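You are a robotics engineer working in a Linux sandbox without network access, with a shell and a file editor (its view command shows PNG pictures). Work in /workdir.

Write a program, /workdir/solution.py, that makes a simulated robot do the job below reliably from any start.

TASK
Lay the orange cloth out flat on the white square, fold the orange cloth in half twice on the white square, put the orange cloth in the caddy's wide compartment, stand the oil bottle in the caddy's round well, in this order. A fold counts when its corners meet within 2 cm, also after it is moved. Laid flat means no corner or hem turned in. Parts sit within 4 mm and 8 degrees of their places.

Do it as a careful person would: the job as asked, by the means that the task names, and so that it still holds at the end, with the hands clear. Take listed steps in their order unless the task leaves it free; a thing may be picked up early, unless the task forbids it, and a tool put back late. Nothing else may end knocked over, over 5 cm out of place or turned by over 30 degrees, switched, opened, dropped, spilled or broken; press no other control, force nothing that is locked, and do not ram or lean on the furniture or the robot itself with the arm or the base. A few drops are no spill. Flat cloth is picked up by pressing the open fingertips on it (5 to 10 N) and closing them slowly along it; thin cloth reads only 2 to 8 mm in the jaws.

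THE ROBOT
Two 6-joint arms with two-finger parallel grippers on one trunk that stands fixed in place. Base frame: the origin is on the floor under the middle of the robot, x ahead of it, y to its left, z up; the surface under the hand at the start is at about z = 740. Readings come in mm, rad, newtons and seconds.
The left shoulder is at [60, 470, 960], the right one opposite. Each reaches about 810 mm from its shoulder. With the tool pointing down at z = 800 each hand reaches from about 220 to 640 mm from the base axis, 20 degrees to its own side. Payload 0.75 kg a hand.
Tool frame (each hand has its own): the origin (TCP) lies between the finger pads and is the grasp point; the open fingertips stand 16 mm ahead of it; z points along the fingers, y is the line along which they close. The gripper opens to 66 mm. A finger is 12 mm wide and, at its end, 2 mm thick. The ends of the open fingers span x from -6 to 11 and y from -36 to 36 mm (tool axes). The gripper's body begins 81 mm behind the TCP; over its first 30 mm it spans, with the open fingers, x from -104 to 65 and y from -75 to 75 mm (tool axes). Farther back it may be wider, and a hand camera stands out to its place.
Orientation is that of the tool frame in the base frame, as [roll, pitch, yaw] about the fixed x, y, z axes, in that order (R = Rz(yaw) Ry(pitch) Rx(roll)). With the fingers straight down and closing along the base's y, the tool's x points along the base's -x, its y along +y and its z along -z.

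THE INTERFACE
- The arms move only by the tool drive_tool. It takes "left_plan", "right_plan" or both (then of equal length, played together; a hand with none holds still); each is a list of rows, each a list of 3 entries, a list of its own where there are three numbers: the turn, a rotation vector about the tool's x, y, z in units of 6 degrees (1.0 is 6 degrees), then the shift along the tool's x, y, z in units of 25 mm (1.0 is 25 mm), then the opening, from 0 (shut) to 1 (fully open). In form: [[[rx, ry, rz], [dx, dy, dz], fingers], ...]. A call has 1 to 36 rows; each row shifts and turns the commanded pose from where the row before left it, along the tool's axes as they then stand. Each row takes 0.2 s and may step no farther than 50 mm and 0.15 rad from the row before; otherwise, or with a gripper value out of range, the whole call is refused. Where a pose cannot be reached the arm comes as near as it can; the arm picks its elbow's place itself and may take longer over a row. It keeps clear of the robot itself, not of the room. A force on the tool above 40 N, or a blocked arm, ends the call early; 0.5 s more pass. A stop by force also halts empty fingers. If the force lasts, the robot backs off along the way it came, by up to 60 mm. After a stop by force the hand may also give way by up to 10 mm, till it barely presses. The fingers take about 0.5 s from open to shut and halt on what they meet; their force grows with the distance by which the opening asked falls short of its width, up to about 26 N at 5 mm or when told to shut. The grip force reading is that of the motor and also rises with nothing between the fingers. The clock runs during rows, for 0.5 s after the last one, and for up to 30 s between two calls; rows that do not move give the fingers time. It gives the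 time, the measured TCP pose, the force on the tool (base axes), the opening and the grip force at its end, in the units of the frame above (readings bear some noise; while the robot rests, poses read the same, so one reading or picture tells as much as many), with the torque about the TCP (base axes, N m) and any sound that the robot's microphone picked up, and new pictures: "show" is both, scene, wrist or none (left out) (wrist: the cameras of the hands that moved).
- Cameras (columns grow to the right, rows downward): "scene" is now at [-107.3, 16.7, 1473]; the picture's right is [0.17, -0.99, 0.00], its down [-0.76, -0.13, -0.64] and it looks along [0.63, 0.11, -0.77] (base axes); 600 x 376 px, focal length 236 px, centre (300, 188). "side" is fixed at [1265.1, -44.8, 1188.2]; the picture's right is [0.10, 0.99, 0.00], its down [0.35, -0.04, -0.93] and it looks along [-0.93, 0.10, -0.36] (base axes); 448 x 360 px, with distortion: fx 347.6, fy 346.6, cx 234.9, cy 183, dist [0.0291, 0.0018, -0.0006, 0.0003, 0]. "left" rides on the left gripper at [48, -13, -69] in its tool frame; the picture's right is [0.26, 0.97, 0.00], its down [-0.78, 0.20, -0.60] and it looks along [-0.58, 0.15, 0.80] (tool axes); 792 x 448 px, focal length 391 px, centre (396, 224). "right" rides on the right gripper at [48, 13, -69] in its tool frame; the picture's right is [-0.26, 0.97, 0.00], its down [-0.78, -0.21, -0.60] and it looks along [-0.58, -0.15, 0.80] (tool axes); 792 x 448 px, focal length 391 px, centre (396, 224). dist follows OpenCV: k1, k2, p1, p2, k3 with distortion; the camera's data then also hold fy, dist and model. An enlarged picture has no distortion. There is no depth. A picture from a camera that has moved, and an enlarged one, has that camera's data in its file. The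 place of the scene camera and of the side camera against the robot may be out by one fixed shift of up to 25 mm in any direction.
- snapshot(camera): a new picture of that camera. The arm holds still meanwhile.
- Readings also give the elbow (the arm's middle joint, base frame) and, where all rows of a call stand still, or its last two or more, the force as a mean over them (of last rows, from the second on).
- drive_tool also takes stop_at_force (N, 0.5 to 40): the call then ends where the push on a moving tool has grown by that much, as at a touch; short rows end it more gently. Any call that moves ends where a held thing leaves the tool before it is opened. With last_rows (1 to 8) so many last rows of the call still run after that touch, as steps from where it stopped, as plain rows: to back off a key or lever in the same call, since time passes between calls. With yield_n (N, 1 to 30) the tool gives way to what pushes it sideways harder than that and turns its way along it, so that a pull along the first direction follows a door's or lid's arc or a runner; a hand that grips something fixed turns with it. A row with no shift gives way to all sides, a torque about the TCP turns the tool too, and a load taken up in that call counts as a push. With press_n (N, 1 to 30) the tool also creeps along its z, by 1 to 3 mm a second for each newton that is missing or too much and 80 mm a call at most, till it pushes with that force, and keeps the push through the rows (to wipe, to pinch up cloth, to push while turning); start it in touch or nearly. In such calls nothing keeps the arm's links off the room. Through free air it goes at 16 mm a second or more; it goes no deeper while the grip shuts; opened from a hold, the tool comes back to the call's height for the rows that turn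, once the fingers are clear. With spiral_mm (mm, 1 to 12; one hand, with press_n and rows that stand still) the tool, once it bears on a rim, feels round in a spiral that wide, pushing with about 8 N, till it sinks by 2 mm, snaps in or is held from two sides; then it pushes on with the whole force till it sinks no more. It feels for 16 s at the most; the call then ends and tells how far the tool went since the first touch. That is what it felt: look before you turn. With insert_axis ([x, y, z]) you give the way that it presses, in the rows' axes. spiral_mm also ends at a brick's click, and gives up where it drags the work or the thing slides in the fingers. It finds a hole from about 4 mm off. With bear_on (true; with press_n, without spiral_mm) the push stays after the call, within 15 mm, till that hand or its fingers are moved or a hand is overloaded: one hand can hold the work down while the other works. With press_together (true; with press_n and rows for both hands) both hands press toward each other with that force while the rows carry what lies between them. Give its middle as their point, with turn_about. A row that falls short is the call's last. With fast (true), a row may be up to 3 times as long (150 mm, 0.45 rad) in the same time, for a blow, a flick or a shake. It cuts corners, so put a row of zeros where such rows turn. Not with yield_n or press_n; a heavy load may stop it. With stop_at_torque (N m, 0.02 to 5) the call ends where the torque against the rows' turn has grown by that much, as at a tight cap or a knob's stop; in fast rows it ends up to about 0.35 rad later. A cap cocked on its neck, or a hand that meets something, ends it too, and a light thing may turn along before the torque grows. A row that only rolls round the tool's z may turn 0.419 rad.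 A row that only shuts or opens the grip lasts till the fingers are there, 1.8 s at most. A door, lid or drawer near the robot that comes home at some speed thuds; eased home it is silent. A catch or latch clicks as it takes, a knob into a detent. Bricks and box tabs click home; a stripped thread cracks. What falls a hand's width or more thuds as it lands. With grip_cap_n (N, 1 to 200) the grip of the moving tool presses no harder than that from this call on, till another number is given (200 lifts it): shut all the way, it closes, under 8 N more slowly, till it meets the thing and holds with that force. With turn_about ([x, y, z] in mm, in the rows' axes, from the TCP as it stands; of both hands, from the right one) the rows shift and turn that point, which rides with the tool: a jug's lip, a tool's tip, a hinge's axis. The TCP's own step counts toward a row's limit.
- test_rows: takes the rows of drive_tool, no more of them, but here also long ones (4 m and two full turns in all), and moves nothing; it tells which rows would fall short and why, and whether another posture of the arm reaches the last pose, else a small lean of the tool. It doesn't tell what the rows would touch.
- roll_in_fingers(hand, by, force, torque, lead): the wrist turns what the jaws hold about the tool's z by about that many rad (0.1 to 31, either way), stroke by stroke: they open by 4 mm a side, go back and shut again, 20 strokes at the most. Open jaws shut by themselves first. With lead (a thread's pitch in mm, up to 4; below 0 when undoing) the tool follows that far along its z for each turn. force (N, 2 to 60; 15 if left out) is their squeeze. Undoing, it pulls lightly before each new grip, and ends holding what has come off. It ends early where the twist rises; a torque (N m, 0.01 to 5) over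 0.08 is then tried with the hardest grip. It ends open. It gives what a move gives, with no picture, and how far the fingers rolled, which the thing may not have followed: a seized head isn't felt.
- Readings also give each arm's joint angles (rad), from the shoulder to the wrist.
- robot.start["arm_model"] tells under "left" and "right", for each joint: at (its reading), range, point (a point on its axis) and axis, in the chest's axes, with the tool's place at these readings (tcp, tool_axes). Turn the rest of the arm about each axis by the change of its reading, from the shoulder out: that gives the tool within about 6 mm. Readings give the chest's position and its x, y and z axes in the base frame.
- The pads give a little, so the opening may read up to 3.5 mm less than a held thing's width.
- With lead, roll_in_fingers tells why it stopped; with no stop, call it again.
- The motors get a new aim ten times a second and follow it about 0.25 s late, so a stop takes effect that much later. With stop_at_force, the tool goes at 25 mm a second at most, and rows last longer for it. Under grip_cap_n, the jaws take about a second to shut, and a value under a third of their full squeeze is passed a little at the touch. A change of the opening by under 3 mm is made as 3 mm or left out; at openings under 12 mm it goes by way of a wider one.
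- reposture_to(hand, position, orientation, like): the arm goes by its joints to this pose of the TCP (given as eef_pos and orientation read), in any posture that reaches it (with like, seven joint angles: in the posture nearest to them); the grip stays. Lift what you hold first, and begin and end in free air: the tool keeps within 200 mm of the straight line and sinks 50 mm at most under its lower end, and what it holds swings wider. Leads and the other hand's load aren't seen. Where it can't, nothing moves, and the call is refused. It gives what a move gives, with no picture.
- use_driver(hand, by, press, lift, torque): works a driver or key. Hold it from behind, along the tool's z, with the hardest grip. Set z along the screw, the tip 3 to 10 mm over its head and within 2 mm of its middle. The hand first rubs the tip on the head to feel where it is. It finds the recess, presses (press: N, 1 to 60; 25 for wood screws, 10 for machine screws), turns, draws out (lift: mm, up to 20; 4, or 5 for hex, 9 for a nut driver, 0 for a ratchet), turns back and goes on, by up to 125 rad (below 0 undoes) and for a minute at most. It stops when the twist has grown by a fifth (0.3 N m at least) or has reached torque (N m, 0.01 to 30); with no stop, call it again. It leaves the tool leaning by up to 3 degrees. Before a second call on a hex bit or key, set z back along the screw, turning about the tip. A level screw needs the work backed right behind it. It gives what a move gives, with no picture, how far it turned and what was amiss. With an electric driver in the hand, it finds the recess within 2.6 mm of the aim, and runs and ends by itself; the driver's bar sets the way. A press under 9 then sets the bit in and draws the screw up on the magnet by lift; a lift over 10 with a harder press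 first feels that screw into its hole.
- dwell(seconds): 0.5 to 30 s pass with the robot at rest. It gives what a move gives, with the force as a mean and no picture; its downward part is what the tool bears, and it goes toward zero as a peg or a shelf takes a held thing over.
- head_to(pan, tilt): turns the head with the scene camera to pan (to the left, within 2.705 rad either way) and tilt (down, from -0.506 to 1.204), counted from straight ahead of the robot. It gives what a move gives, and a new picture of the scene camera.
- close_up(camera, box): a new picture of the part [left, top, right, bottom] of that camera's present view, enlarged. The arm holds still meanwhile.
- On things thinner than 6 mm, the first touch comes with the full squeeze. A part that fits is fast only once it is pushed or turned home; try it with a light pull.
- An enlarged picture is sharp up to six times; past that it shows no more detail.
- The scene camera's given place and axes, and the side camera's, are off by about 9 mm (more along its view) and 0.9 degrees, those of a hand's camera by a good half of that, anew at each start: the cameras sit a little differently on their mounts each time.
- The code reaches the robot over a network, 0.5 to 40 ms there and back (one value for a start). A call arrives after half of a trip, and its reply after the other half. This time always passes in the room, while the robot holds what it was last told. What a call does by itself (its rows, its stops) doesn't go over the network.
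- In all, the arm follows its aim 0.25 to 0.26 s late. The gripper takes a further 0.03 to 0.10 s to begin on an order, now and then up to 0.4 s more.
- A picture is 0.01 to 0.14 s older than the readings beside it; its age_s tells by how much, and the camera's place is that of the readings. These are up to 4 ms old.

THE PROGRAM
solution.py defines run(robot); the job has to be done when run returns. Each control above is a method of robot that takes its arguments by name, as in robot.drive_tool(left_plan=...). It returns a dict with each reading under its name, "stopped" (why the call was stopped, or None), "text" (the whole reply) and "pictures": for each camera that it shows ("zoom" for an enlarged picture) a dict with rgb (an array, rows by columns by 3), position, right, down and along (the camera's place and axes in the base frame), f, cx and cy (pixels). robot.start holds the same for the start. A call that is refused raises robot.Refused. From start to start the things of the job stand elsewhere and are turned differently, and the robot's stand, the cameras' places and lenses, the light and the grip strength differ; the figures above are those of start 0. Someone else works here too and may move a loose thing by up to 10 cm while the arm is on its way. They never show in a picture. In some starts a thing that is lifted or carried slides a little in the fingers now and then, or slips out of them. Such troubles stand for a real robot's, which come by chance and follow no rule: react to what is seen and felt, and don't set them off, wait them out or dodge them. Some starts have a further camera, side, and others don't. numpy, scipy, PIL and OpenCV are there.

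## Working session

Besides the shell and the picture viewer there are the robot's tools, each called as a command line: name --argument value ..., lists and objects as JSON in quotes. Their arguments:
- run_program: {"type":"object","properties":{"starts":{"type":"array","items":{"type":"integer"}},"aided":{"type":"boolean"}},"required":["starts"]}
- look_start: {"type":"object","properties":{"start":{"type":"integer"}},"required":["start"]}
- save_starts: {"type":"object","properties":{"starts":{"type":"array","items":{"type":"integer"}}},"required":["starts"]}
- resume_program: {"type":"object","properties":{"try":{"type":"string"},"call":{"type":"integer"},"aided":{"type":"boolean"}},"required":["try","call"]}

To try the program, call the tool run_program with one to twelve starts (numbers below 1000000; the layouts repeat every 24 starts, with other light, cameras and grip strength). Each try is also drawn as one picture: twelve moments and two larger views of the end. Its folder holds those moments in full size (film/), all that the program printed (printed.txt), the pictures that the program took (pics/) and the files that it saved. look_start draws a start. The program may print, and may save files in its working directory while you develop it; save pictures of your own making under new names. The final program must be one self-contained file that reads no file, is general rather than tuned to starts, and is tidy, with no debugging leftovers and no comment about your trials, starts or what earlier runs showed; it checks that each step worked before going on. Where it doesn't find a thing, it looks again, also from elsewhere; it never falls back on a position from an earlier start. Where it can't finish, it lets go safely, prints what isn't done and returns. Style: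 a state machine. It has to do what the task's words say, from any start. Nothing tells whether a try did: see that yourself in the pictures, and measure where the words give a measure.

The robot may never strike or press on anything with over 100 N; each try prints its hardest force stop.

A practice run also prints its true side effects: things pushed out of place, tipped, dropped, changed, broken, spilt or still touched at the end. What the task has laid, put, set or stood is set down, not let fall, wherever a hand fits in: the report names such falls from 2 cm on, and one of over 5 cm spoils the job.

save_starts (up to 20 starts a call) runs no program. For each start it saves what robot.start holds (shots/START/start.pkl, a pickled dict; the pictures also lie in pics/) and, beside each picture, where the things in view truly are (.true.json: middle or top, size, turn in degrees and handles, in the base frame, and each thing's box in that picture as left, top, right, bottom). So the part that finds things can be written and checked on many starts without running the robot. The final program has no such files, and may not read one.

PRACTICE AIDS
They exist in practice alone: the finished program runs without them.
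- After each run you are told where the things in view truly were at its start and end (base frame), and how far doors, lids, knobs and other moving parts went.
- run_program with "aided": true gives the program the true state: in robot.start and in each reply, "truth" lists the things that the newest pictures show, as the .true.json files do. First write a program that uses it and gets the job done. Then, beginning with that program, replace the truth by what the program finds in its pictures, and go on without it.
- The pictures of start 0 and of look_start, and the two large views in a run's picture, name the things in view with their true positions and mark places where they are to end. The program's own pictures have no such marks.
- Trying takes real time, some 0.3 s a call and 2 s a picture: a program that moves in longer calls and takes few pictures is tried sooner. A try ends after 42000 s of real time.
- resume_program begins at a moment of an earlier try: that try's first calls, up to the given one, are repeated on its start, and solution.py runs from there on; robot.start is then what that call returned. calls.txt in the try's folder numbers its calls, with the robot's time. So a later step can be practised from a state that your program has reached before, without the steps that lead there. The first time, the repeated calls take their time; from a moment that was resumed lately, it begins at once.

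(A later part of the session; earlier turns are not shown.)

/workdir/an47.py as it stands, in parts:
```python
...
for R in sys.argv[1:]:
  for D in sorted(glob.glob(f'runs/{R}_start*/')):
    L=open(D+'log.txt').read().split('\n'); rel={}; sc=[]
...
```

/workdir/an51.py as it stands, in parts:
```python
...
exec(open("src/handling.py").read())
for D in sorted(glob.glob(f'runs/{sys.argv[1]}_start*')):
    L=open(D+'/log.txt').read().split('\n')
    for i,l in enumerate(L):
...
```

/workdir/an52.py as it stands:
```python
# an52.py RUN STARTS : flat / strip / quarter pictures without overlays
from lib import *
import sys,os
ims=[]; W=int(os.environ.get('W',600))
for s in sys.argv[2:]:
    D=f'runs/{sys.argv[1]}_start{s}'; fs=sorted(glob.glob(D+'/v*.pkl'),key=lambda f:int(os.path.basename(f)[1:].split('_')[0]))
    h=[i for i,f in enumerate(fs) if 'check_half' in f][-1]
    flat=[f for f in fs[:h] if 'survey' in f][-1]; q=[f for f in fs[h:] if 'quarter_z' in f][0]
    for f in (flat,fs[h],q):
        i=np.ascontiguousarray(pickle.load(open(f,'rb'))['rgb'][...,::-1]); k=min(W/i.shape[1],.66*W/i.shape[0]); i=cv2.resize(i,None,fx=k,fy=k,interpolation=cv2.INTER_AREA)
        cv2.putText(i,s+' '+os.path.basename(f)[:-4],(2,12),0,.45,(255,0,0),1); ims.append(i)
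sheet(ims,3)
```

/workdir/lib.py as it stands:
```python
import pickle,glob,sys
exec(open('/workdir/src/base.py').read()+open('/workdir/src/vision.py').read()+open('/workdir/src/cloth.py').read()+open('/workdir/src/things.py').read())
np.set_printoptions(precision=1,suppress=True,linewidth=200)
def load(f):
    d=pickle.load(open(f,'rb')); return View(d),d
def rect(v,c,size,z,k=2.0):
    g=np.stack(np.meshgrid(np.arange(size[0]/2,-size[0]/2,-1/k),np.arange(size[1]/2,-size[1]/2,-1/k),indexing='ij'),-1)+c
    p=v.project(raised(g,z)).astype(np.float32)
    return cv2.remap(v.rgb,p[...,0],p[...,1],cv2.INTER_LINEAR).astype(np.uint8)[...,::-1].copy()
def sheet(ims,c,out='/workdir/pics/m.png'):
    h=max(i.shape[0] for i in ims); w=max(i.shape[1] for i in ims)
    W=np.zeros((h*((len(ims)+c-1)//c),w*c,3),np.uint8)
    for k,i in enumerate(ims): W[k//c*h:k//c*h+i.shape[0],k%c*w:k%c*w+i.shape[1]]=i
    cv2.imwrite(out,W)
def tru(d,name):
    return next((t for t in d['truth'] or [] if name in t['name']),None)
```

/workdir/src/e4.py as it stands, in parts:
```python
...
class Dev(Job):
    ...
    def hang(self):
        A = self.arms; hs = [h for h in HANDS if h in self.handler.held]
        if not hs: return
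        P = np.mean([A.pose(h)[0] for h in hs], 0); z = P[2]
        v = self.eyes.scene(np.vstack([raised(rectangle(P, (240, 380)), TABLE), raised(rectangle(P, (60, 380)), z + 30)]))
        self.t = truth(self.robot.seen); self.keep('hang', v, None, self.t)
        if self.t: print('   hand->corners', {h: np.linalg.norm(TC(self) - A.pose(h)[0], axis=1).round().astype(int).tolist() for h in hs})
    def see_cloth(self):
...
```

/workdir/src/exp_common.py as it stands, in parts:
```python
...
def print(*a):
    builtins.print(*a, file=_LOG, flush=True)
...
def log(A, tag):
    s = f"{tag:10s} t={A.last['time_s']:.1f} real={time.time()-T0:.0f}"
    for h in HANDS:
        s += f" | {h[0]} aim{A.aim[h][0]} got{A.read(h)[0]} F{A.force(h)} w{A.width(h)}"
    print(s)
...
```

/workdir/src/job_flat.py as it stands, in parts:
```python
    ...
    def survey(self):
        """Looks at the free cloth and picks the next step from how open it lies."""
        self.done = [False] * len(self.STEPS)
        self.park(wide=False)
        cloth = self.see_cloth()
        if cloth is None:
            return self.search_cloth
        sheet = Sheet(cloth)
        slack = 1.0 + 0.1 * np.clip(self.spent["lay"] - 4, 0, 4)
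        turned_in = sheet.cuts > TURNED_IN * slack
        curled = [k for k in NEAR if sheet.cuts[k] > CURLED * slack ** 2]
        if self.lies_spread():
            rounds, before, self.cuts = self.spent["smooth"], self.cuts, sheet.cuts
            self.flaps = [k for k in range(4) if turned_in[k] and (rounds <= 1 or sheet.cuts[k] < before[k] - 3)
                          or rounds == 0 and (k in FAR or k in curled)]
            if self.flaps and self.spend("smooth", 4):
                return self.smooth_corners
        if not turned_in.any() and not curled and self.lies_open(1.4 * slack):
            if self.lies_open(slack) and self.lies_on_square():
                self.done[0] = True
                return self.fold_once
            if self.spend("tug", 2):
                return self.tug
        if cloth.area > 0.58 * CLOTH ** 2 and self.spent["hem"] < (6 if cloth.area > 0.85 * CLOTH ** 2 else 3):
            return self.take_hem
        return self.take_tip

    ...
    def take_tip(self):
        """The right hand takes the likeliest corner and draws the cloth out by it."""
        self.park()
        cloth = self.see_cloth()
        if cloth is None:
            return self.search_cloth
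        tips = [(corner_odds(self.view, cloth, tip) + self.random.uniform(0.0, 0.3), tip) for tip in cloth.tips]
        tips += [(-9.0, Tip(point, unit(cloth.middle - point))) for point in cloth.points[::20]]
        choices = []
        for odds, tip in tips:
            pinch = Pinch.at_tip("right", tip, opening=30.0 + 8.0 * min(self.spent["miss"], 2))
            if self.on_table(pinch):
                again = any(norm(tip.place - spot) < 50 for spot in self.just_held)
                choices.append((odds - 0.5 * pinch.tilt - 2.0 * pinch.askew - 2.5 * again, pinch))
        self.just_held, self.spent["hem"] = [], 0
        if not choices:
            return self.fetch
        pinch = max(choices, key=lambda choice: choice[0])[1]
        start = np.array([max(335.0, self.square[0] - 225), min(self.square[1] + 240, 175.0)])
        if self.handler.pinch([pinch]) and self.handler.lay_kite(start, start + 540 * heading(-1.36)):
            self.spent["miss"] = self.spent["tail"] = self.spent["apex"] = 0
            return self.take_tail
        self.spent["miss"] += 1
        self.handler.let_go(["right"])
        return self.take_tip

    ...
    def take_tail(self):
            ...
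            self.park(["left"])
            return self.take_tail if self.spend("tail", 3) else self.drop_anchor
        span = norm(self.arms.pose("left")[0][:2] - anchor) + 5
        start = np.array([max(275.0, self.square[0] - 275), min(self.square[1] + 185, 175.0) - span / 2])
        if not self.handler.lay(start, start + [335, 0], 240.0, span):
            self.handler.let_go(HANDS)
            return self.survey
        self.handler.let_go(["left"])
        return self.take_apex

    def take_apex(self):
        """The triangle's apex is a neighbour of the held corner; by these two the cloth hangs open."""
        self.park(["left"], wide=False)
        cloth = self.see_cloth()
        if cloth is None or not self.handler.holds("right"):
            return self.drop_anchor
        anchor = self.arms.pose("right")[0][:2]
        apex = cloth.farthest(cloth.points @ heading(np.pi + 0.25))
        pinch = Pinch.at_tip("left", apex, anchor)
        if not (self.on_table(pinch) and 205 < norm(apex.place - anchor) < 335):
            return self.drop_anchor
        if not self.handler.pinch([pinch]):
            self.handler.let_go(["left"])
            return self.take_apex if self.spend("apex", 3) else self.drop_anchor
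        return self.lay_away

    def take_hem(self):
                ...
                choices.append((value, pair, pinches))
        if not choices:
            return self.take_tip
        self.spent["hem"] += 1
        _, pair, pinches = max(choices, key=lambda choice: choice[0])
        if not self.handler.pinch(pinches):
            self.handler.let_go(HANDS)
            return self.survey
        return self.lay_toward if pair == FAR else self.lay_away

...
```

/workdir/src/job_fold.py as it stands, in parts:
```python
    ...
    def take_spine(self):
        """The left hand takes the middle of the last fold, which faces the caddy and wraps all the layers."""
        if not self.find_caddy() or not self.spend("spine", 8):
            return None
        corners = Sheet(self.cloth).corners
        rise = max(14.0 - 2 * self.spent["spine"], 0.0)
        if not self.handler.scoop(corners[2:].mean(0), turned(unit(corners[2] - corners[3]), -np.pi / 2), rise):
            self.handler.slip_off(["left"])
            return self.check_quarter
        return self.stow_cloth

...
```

View /workdir/pics/m.png

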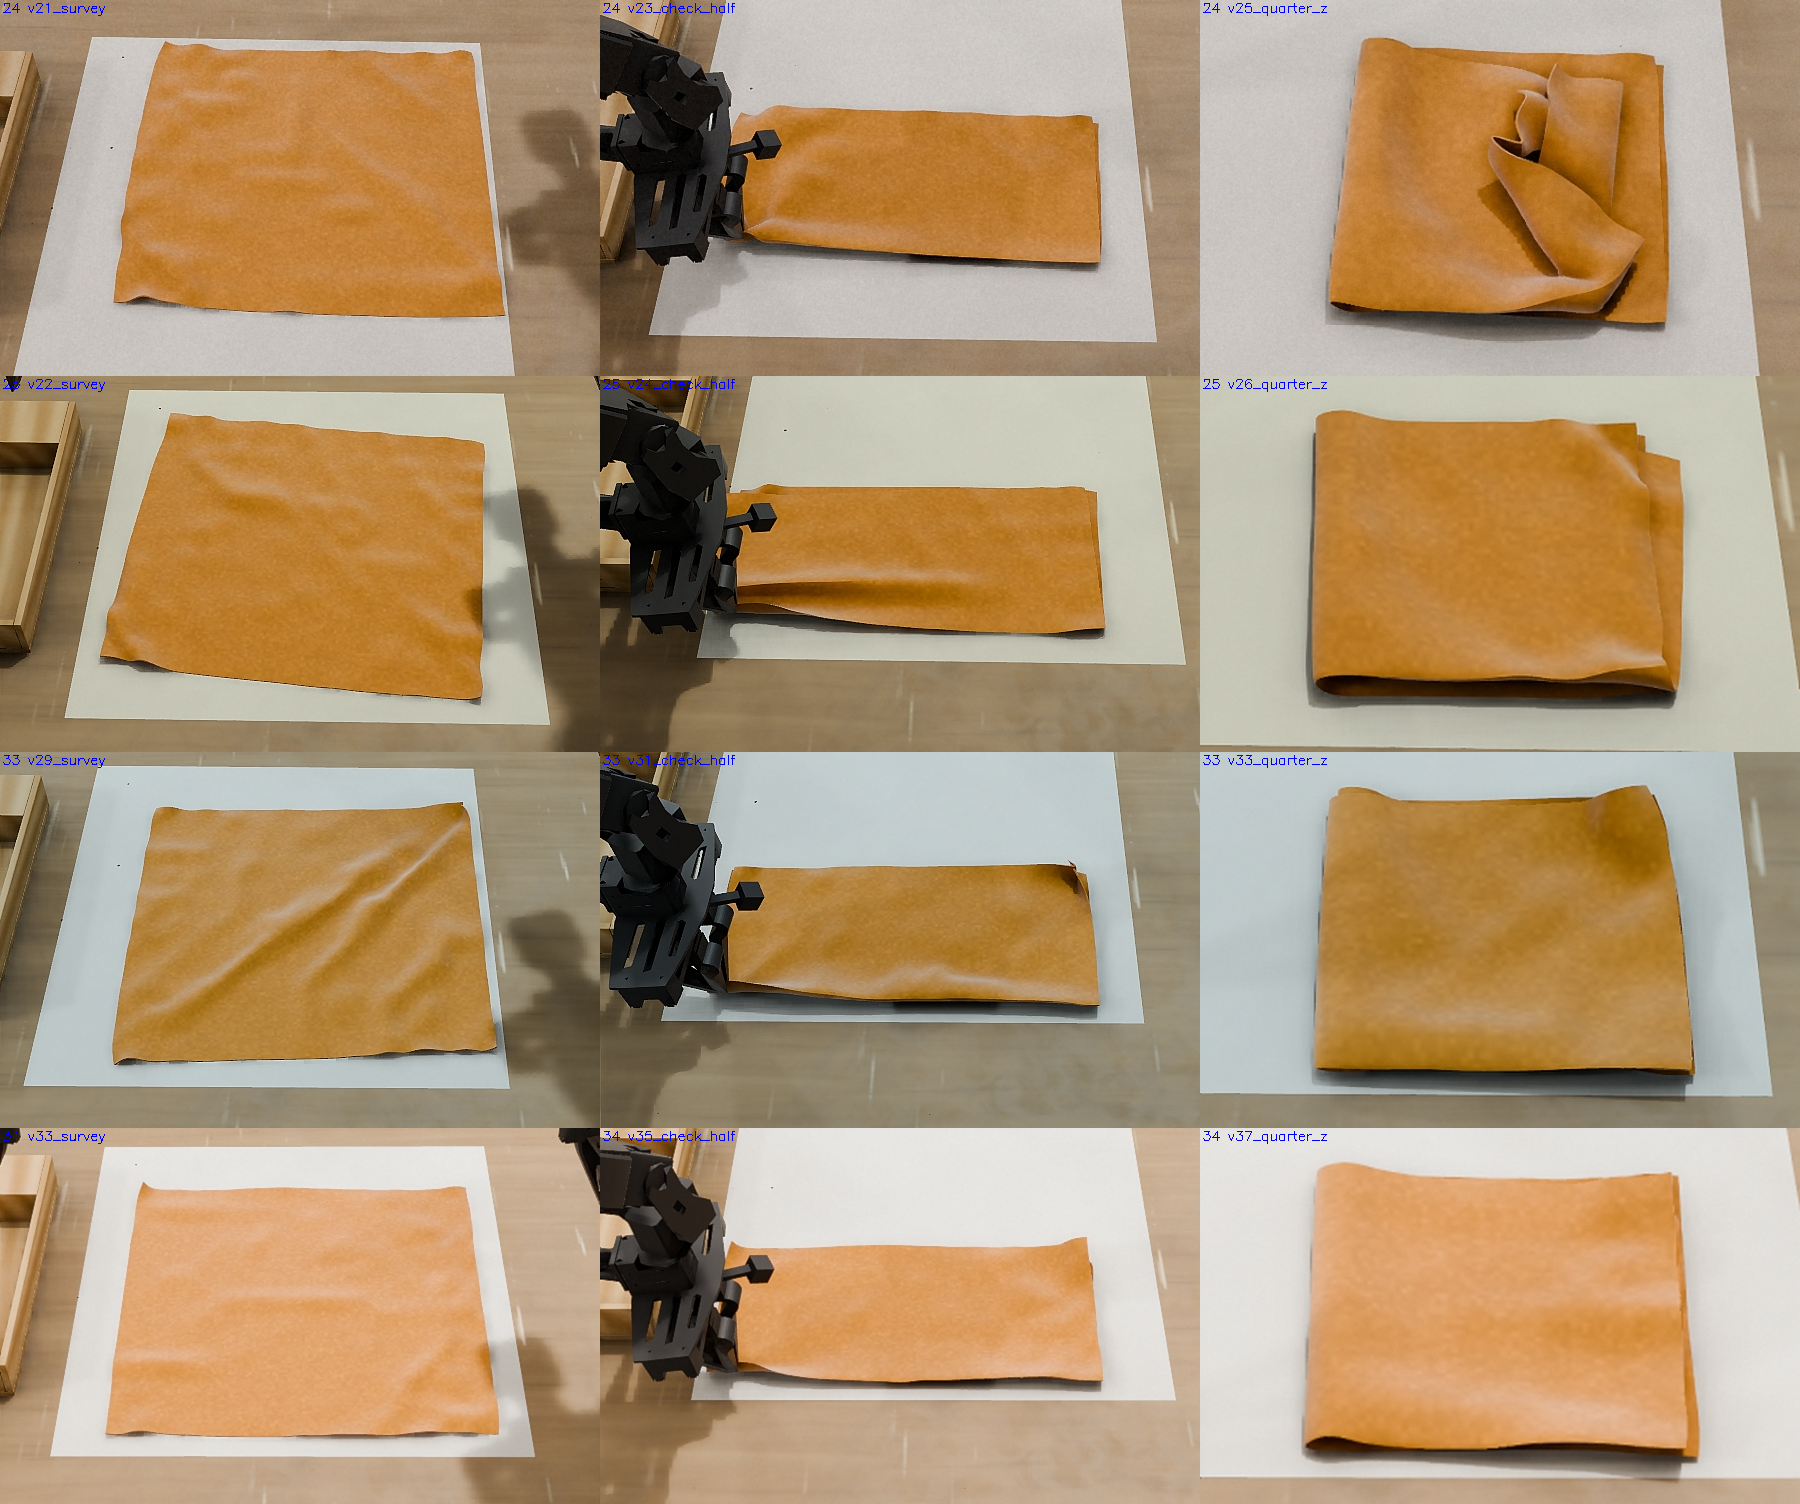

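```bash
cd /workdir && cat > an53.py <<'EOF'
# an53.py RUN [N] : the survey pictures after the first N lays that follow the last apex
from lib import *
import sys,os,re
ims=[]; W=int(os.environ.get('W',300)); N=int(sys.argv[2])
for D in sorted(glob.glob(f'runs/{sys.argv[1]}_start*')):
    L=open(D+'/log.txt').read().split('\n'); st=[l.split()[1] for l in L if l.startswith('##')]
    got=[]; prev=None; cur=None; first=False
    for l in L:
        if l.startswith('##'): pp,prev,cur=prev,cur,l.split()[1]
        if l.startswith('LOOK') and cur=='survey' and prev in('lay_away','lay_toward') and (N>1 or pp=='take_apex'): got.append((int(l.split()[1]),prev[4:7]+('*' if pp=='take_apex' else ''),l.split()[4]))
    for n,p,a in (got[-N:] if N>1 else got):
        i=np.ascontiguousarray(pickle.load(open(f'{D}/v{n:02d}_survey.pkl','rb'))['rgb'][...,::-1]); k=min(W/i.shape[1],.66*W/i.shape[0]); i=cv2.resize(i,None,fx=k,fy=k,interpolation=cv2.INTER_AREA)
        cv2.putText(i,f'{D[-2:]} {n} {p} {a}',(2,12),0,.45,(255,0,0),1); ims.append(i)
    if N>1: ims+=[np.zeros((5,5,3),np.uint8)]*(N-len(got[-N:]))
sheet(ims,N if N>1 else 1800//W)
EOF
W=360 python3 an53.py 056 1; cp pics/m.png pics/m1.png; W=360 python3 an53.py 050 1
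```

```text
(no output)
```

View /workdir/pics/m1.png

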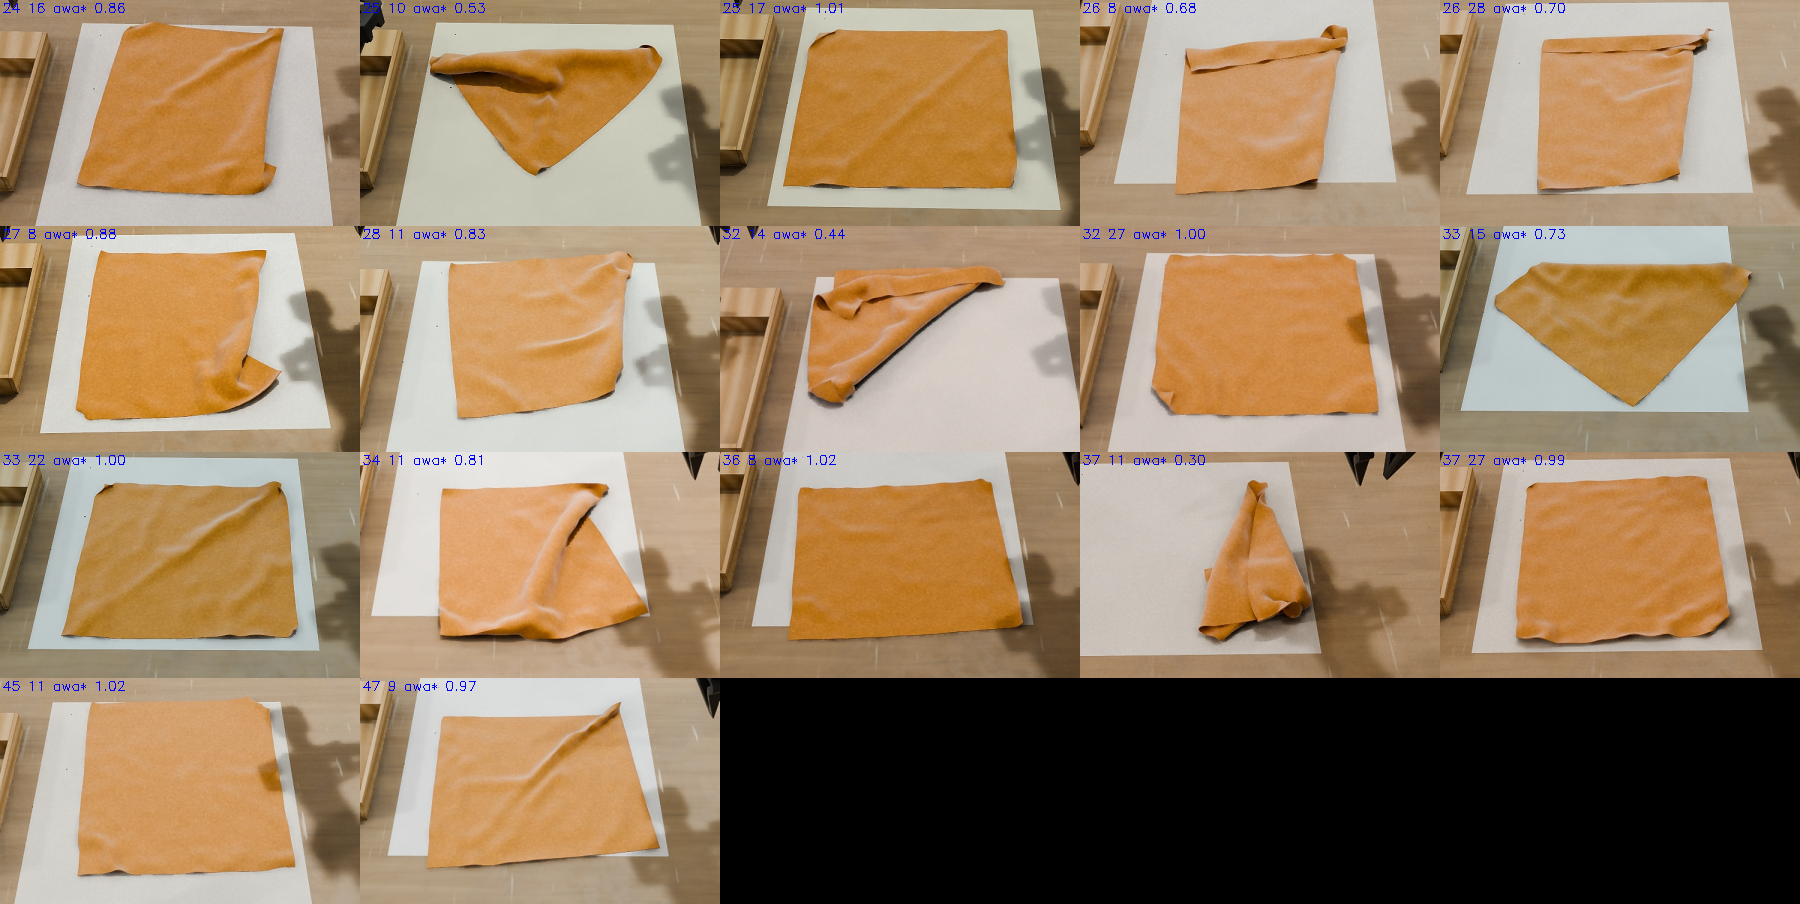

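View /workdir/pics/m.png

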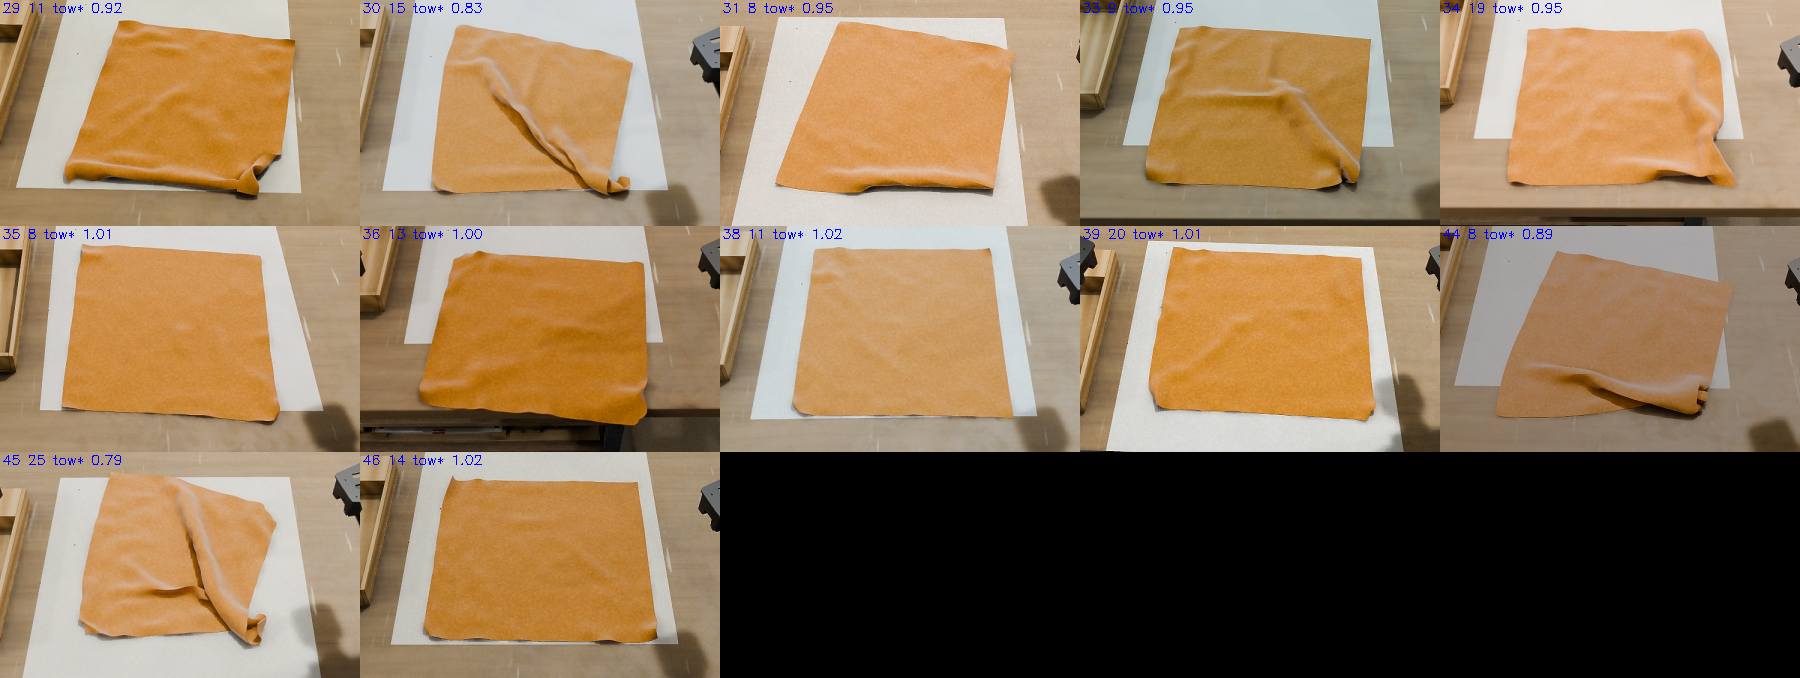

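```bash
cd /workdir && cat > an54.py <<'EOF'
# an54.py RUNS : pinch history of each corner (letters: a anchor, t tail pleat, p apex, T/A hem lay toward/away, s smoothed) and the errors
from lib import *
import sys,re
for R in sys.argv[1:]:
  for D in sorted(glob.glob(f'runs/{R}_start*')):
    L=open(D+'/log.txt').read().split('\n'); H=['']*4; cur=prev=None; C=None; ids=None; out=[]
    for l in L:
        if l.startswith('##'):
            prev,cur=cur,l.split()[1]
            if cur=='fold_once':
                r=np.argsort(C[:,1])[:2]; lf=np.argsort(C[:,1])[2:]; r=r[np.argsort(C[r,0])]; lf=lf[np.argsort(C[lf,0])]; ids=[r[0],r[1],lf[1],lf[0]]; z=C[ids,2]-741; out=[]
        if l.startswith('LOOK') and '[[' in l: C=np.array(eval(l[l.index('[['):l.index(']]')+2]))
        if 'hand->corners' in l and cur not in('fold_once','stow_cloth'):
            d=eval(l[l.index('{'):])
            for h,v in d.items():
                k=int(np.argmin(v))
                if cur=='take_tip' and v[k]<40: H[k]+='a'
                if cur=='take_tail' and h=='left' and v[k]<100: H[k]+='t'
                if cur.startswith('lay_') and v[k]<45 and not(prev=='take_apex' and h=='right'): H[k]+='p' if prev=='take_apex' else cur[4].upper()
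        if l.startswith('REL') and 'hang' not in l and ids is not None:
            d=eval(l[l.index('{'):l.index('}')+1]); P=np.array([[0,0,0],d['Tr'],d['Tl'],d['Bl']]); out.append((l.split()[1],P,int(l.split()[-1])))
    if ids is None or len(out)<3: continue
    half=out[0][1]; q=out[1]; s=out[-1]
    print(D[5:8],D[-2:],' '.join('%s:%-6s'%(n,H[k]) for n,k in zip(('Br','Bl','Tr','Tl'),np.array(ids)[[0,3,1,2]])),'z',z[[0,3,1,2]].tolist(),'| Tr-Br',half[1].tolist(),'Tl-Bl',(half[2]-half[3]).tolist(),'| q Tl-Bl',(q[1][2]-q[1][3]).tolist(),q[2],s[2])
EOF
python3 an54.py 044 045 050 056
```

```text
044 30 Br:O      Bl:tO     Tr:a      Tl:p      z [0, 0, 7, 5] | Tr-Br [2, 2, 7] Tl-Bl [7, -1, 6] | q Tl-Bl [-1, -6, 0] 11 8
044 31 Br:aO     Bl:pO     Tr:O      Tl:tO     z [9, 7, 0, 6] | Tr-Br [3, 6, 1] Tl-Bl [14, 16, 10] | q Tl-Bl [3, -17, -14] 24 32
044 33 Br:aOO    Bl:pOO    Tr:OO     Tl:tOO    z [0, 8, 0, 3] | Tr-Br [32, 6, -3] Tl-Bl [32, 22, 4] | q Tl-Bl [21, -26, 3] 34 40
044 34 Br:O      Bl:aOO    Tr:aaO    Tl:pO     z [4, 6, 7, 8] | Tr-Br [3, 6, 9] Tl-Bl [3, -6, 13] | q Tl-Bl [-5, -14, -19] 25 21
044 35 Br:aO     Bl:tO     Tr:a      Tl:p      z [7, 0, 0, 7] | Tr-Br [3, -2, 0] Tl-Bl [1, -7, 18] | q Tl-Bl [-11, -12, -5] 23 17
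044 36 Br:aOO    Bl:tOO    Tr:aO     Tl:tpO    z [8, 2, 0, 0] | Tr-Br [-16, -9, 1] Tl-Bl [2, -12, -6] | q Tl-Bl [-7, 1, -3] 37 46
044 38 Br:a      Bl:p      Tr:       Tl:t      z [0, 0, 9, 2] | Tr-Br [17, -7, 11] Tl-Bl [2, -1, 2] | q Tl-Bl [0, -5, -1] 22 16
044 39 Br:a      Bl:p      Tr:       Tl:at     z [10, 1, 11, 0] | Tr-Br [13, -10, 14] Tl-Bl [3, -1, 0] | q Tl-Bl [-1, -2, -7] 27 12
044 45 Br:aO     Bl:pO     Tr:O      Tl:tO     z [0, 8, 0, 0] | Tr-Br [3, 3, 3] Tl-Bl [18, 17, 0] | q Tl-Bl [4, -22, -8] 23 24
044 46 Br:a      Bl:p      Tr:       Tl:t      z [8, 0, 0, 0] | Tr-Br [3, 1, 2] Tl-Bl [5, 1, 1] | q Tl-Bl [-1, -4, -2] 11 9
045 24 Br:aA     Bl:pA     Tr:TAA    Tl:tTAA   z [4, 2, 11, 0] | Tr-Br [-5, -5, 16] Tl-Bl [12, -5, 3] | q Tl-Bl [6, 1, 1] 22 15
045 25 Br:       Bl:t      Tr:aA     Tl:pA     z [0, 0, 6, 0] | Tr-Br [0, 4, 8] Tl-Bl [6, 2, -1] | q Tl-Bl [-3, -10, 2] 15 17
045 26 Br:a      Bl:p      Tr:TA     Tl:atTA   z [0, 0, 0, 7] | Tr-Br [3, -2, 3] Tl-Bl [6, -1, 6] | q Tl-Bl [-1, -3, -5] 13 17
045 27 Br:T      Bl:tT     Tr:aTA    Tl:TA     z [0, 0, 3, 0] | Tr-Br [5, 5, 5] Tl-Bl [6, 4, 0] | q Tl-Bl [0, -11, 0] 14 21
045 28 Br:pAT    Bl:tAT    Tr:a      Tl:       z [0, 0, 0, 7] | Tr-Br [13, 7, -5] Tl-Bl [1, 5, 8] | q Tl-Bl [-3, -17, -3] 44 50
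045 32 Br:aA     Bl:A      Tr:pAA    Tl:tAA    z [0, 0, 12, 16] | Tr-Br [11, -5, 17] Tl-Bl [-7, -10, 18] | q Tl-Bl [0, 1, -9] 23 21
045 37 Br:paA    Bl:apA    Tr:atA    Tl:tA     z [0, 6, 0, 0] | Tr-Br [3, 4, 0] Tl-Bl [9, 1, 2] | q Tl-Bl [2, -13, -12] 17 16
045 40 Br:a      Bl:       Tr:pA     Tl:tA     z [4, 0, 0, 2] | Tr-Br [5, -2, 1] Tl-Bl [5, -2, 1] | q Tl-Bl [-2, -1, -4] 10 8
045 41 Br:a      Bl:t      Tr:aA     Tl:pA     z [1, 11, 0, 8] | Tr-Br [7, -6, 1] Tl-Bl [5, -9, 8] | q Tl-Bl [3, 4, -12] 15 22
045 42 Br:a      Bl:       Tr:pA     Tl:tA     z [6, 0, 3, 3] | Tr-Br [4, 7, 7] Tl-Bl [4, 6, 5] | q Tl-Bl [-9, -21, -10] 24 17
045 43 Br:a      Bl:       Tr:pA     Tl:tA     z [5, 0, 2, 5] | Tr-Br [6, 6, 3] Tl-Bl [0, 0, 4] | q Tl-Bl [-8, -6, -1] 19 26
045 47 Br:aA     Bl:pA     Tr:A      Tl:tA     z [0, 0, 8, 2] | Tr-Br [3, 5, 10] Tl-Bl [3, 0, 2] | q Tl-Bl [-9, -14, 2] 16 26
050 29 Br:a      Bl:p      Tr:TA     Tl:atTA   z [4, 4, 10, 0] | Tr-Br [0, 0, 14] Tl-Bl [6, -3, 0] | q Tl-Bl [-3, -2, -2] 14 14
050 30 Br:aaT    Bl:pT     Tr:T      Tl:tT     z [1, 5, 0, 0] | Tr-Br [4, 3, -2] Tl-Bl [7, 10, 2] | q Tl-Bl [0, -17, -2] 23 26
050 31 Br:T      Bl:tT     Tr:       Tl:p      z [5, 7, 1, 0] | Tr-Br [6, -5, 3] Tl-Bl [5, -3, 0] | q Tl-Bl [-3, 5, -4] 14 10
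050 34 Br:       Bl:tt     Tr:aaaA   Tl:pA     z [8, 0, 2, 9] | Tr-Br [-1, -1, 6] Tl-Bl [3, -4, 9] | q Tl-Bl [-6, -11, -8] 26 25
050 35 Br:a      Bl:p      Tr:       Tl:t      z [0, 5, 0, 2] | Tr-Br [10, 2, -1] Tl-Bl [6, 5, 3] | q Tl-Bl [1, -10, -9] 13 10
050 36 Br:aA     Bl:pA     Tr:TAA    Tl:ttTAA  z [5, 4, 0, 3] | Tr-Br [6, -1, 4] Tl-Bl [-5, -7, 5] | q Tl-Bl [-11, 2, -5] 24 25
050 38 Br:a      Bl:ap     Tr:       Tl:t      z [0, 0, 9, 0] | Tr-Br [1, 6, 11] Tl-Bl [12, 1, 2] | q Tl-Bl [-4, -13, 2] 14 17
050 39 Br:       Bl:at     Tr:aA     Tl:apA    z [2, 0, 15, 12] | Tr-Br [-4, 8, 16] Tl-Bl [3, -5, 13] | q Tl-Bl [-5, 0, -13] 17 20
050 44 Br:TA     Bl:tTA    Tr:aA     Tl:pA     z [0, 0, 17, 5] | Tr-Br [-10, 9, 20] Tl-Bl [6, -4, 2] | q Tl-Bl [-1, -6, -3] 13 12
050 46 Br:a      Bl:aTp    Tr:       Tl:t      z [0, 0, 3, 12] | Tr-Br [3, 2, 3] Tl-Bl [10, 0, 5] | q Tl-Bl [3, -14, -9] 16 10
056 24 Br:aaA    Bl:aA     Tr:pA     Tl:tA     z [1, 1, 1, 5] | Tr-Br [4, 6, 4] Tl-Bl [29, 19, 2] | q Tl-Bl [19, -19, -2] 84 36
056 25 Br:a      Bl:ap     Tr:tA     Tl:tA     z [7, 6, 0, 5] | Tr-Br [2, 11, 4] Tl-Bl [-15, 12, 14] | q Tl-Bl [-10, -21, -16] 29 42
056 26 Br:tAAatA Bl:pApA   Tr:AA     Tl:aAaA   z [0, 3, 0, 12] | Tr-Br [4, -4, 3] Tl-Bl [-1, -3, 14] | q Tl-Bl [-7, -2, -10] 12 52
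056 27 Br:       Bl:t      Tr:aTA    Tl:pTA    z [0, 0, 0, 9] | Tr-Br [0, 2, 2] Tl-Bl [13, 2, 16] | q Tl-Bl [-5, -18, -3] 18 10
056 28 Br:tA     Bl:pA     Tr:A      Tl:aA     z [0, 1, 2, 17] | Tr-Br [8, -3, 5] Tl-Bl [4, -12, 19] | q Tl-Bl [-3, 7, -20] 24 19
056 33 Br:atA    Bl:tA     Tr:aA     Tl:apA    z [6, 0, 3, 4] | Tr-Br [2, 17, 17] Tl-Bl [3, -2, 0] | q Tl-Bl [-5, -4, 0] 24 25
056 34 Br:tAA    Bl:pAA    Tr:AATA   Tl:aAATA  z [0, 3, 0, 12] | Tr-Br [21, -7, 8] Tl-Bl [-1, -6, 16] | q Tl-Bl [-10, 13, -13] 24 22
056 36 Br:A      Bl:tA     Tr:aA     Tl:pA     z [1, 0, 1, 1] | Tr-Br [6, 2, 2] Tl-Bl [4, 2, 3] | q Tl-Bl [-5, -30, 1] 30 24
056 37 Br:aTA    Bl:apTA   Tr:tA     Tl:tA     z [8, 0, 17, 1] | Tr-Br [-7, 14, 19] Tl-Bl [8, 7, -4] | q Tl-Bl [-9, -21, 6] 23 29
056 45 Br:aA     Bl:pA     Tr:AA     Tl:atAA   z [4, 0, 12, 9] | Tr-Br [-1, -2, 9] Tl-Bl [2, -6, 4] | q Tl-Bl [-4, 2, -1] 7 9
056 47 Br:AA     Bl:tAA    Tr:aAA    Tl:pAA    z [0, 0, 3, 8] | Tr-Br [3, 1, 2] Tl-Bl [-1, -4, 8] | q Tl-Bl [-6, -1, -5] 7 9
```

```bash
cd /workdir && python3 an52.py 056 26 28 36 37
```

```text
(no output)
```

View /workdir/pics/m.png

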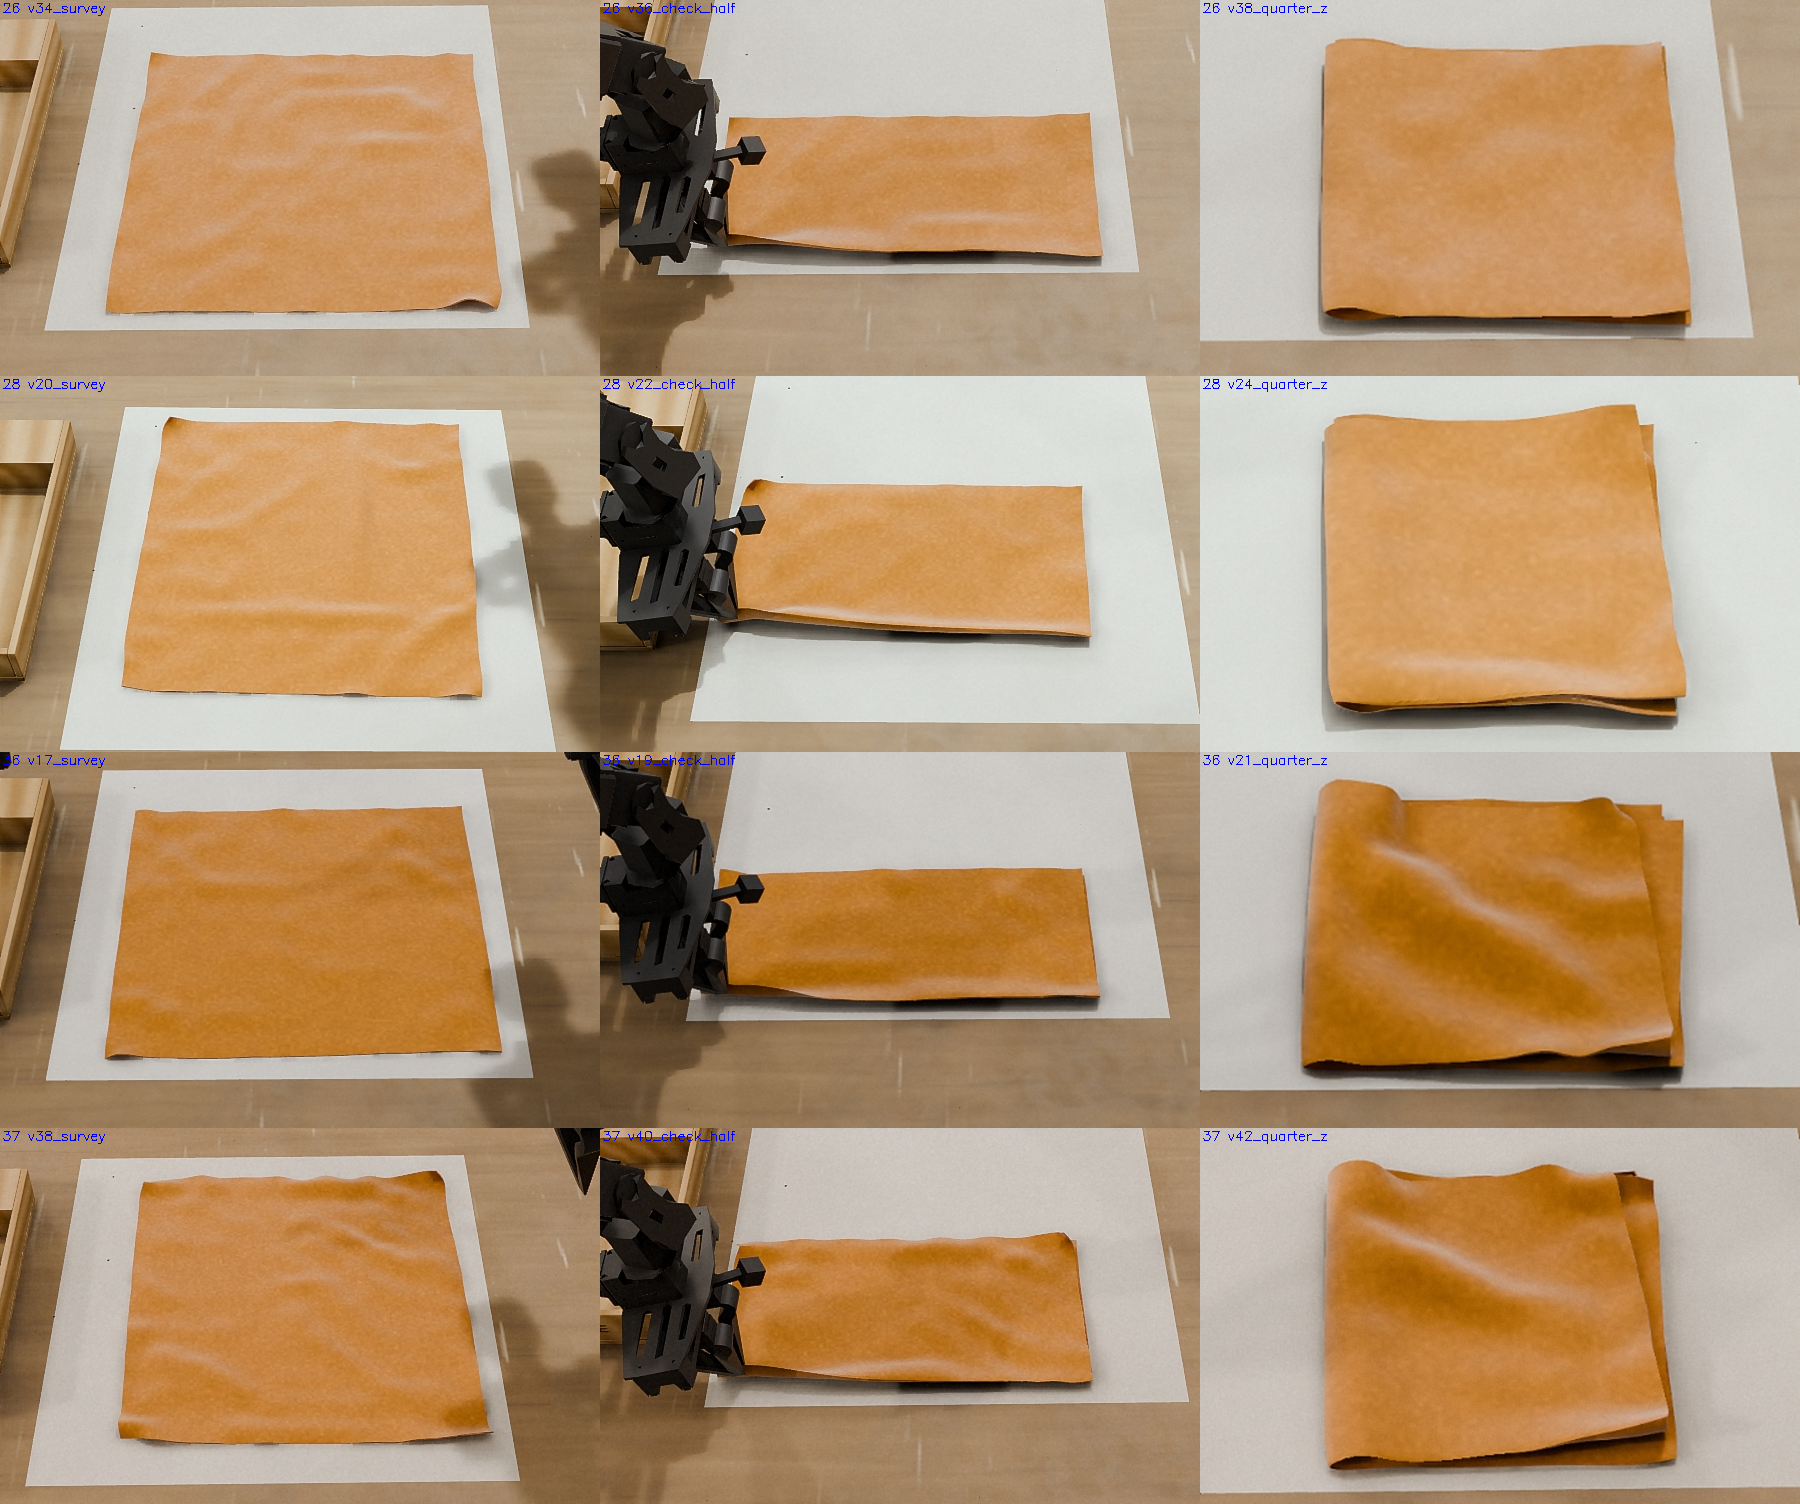

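```bash
cd /workdir && cat an42.py; python3 an42.py 056 | cut -c1-200 | head -120
```

```text
from lib import *
import re
exec(open('src/base.py').read()); exec(open('src/vision.py').read()); exec(open('src/cloth.py').read())
for d in sorted(sum([glob.glob(f'runs/{r}_start*') for r in sys.argv[1:]], [])):
    L = open(d + '/log.txt').read().split('\n'); acts = []; out = []
    for l in L:
        if l.startswith('## '): acts.append(l.split()[1])
        m = re.match(r'LOOK (\d+) (survey)\b', l)
        if m:
            p = pickle.load(open(f'{d}/v{int(m.group(1)):02d}_{m.group(2)}.pkl', 'rb')); v = View(p); o = orange_outline(v, p['square'])
            a = ''.join({'take_tip': 'K', 'take_hem': 'H', 'take_apex': 'A', 'lay_open': 'L', 'smooth_corners': 's', 'uncurl_corners': 'u', 'tug': 't'}.get(x, '') for x in acts); acts = []
            if o is None or not p['truth'] or o.area < .8 * 9e4: out.append(f'{a}:{o.area / 9e4 if o else 0:.2f}'); continue
            sh = Sheet(o); C = np.array(p['truth']['own_corners']) + np.r_[p['dS'], 0]
            near = [C[np.argmin(np.linalg.norm(C[:, :2] - c, axis=1))] for c in sh.corners]
            out.append(f"{a}:{p['truth']['lies_open']:.2f}[" + ' '.join('%d/%d' % (norm(t[:2] - c) * np.sign((t[:2] - c) @ b), t[2] - 741) for t, c, b in zip(near, sh.corners, sh.inward)) + ']')
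    print(d[5:], ' '.join(out))
056_start24 :0.25 KK:0.40 KKA:0.84[53/0 21/0 22/1 0/7] H:0.84[14/14 30/4 52/25 0/0] H:0.97[-1/1 8/7 12/9 -5/1] s:0.97[-1/1 -2/1 7/5 -5/1]
056_start25 :0.23 KKA:0.53 KA:0.97[8/13 -1/0 17/2 -2/0] s:0.96[4/10 -2/0 8/0 -1/0] s:0.96[4/10 -2/0 7/0 -1/0] H:0.99[0/8 4/0 9/10 10/6] s:0.98[-1/7 4/0 5/5 -8/6]
056_start26 :0.21 KA:0.68 H:0.85[4/10 14/9 38/1 34/9] H:0.98[2/3 8/0 -4/0 13/13] s:0.97[2/3 -5/0 -4/0 -5/9] H:0.48 KKKA:0.70 H:0.91[-1/6 14/7 26/0 29/0] s:0.89[-1/5 6/9 22/0 31/0] H:0.98[5/0 -1/0 16/1
056_start27 :0.24 KA:0.87[66/19 5/1 5/10 21/0] H:0.99[37/18 0/0 15/11 -1/0] s:0.98[5/17 1/0 6/13 -1/0] H:0.99[-2/0 4/0 7/12 0/0] s:0.99[-2/0 4/0 5/9 0/0]
056_start28 :0.29 KKA:0.81[100/0 14/9 4/8 3/3] H:0.97[2/0 15/8 6/1 8/0] s:0.97[2/0 -3/7 7/0 11/0] s:0.96[2/0 -2/7 7/0 9/0] H:0.98[-1/0 5/6 26/2 6/4] s:0.98[-1/0 -4/2 9/17 5/4] H:0.98[12/0 -2/2 8/17 5/
056_start32 :0.22 KKKA:0.44 KKKA:0.97[-5/7 17/0 5/3 45/7] s:0.96[-6/7 16/0 4/4 23/22] s:0.95[-5/7 15/0 4/4 20/23] H:0.96[34/23 2/0 17/0 8/10] s:0.95[-4/12 -2/0 16/0 2/7] s:0.95[-4/12 2/0 17/0 1/7] H:0
056_start33 :0.23 KK:0.40 KKA:0.73 HKA:0.97[9/9 21/1 17/8 -3/0] s:0.96[1/8 18/0 6/5 -2/0] H:0.91[11/5 9/6 10/11 -1/3] s:0.90[10/6 -5/2 4/11 1/3] H:0.98[-1/6 23/14 12/7 -6/0] s:0.96[-1/6 16/3 2/4 7/0]
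056_start34 :0.24 KKA:0.79[5/0 -56/4 6/9 24/1] H:0.98[11/13 26/25 0/0 2/1] s:0.98[6/11 9/8 -1/0 3/1] H:1.00[19/0 3/0 -1/3 4/2] s:0.97[17/0 -3/0 -5/3 4/2] s:0.97[16/0 -2/0 -5/3 3/2] H:0.99[-2/5 40/8 7/
056_start36 :0.24 KA:0.99[3/11 9/0 2/4 -2/0] s:0.98[-3/10 -3/0 -2/4 -4/0] H:1.00[1/8 5/0 16/8 -5/0] s:0.98[0/7 -5/0 -5/8 -5/0] t:0.98[1/7 -3/0 2/8 -3/0] H:1.00[-2/1 1/1 1/3 -3/0] s:0.98[-2/1 -5/1 -2/1
056_start37 :0.26 KKA:0.30 KKKKA:0.97[30/0 3/0 13/7 2/12] s:0.96[31/0 -6/0 -3/8 -2/12] s:0.96[32/0 -7/0 -2/8 -3/12] H:0.91[11/23 26/11 11/6 15/21] H:0.95[31/0 16/0 8/12 3/12] s:0.96[32/0 -11/0 10/14 4
056_start45 :0.20 KKA:0.99[3/0 24/1 5/6 -7/1] s:0.98[3/0 29/0 2/3 -8/1] s:0.98[3/0 22/0 3/3 -7/1] s:0.98[3/0 23/0 3/3 -7/1] H:0.99[12/7 23/14 22/15 2/0] s:0.99[3/6 16/12 -2/10 2/0] t:1.00[5/6 15/13 -1
056_start47 :0.31 KKA:0.94[1/0 -15/16 2/2 -3/0] s:0.93[0/0 -11/11 1/1 2/0] H:0.99[6/8 15/7 -4/0 3/3] s:0.98[6/9 -2/7 -4/0 2/3] H:0.99[-3/0 6/5 13/8 3/0] s:0.97[-2/0 -5/5 -2/7 -4/0] H:0.98[-13/4 16/7 6
```

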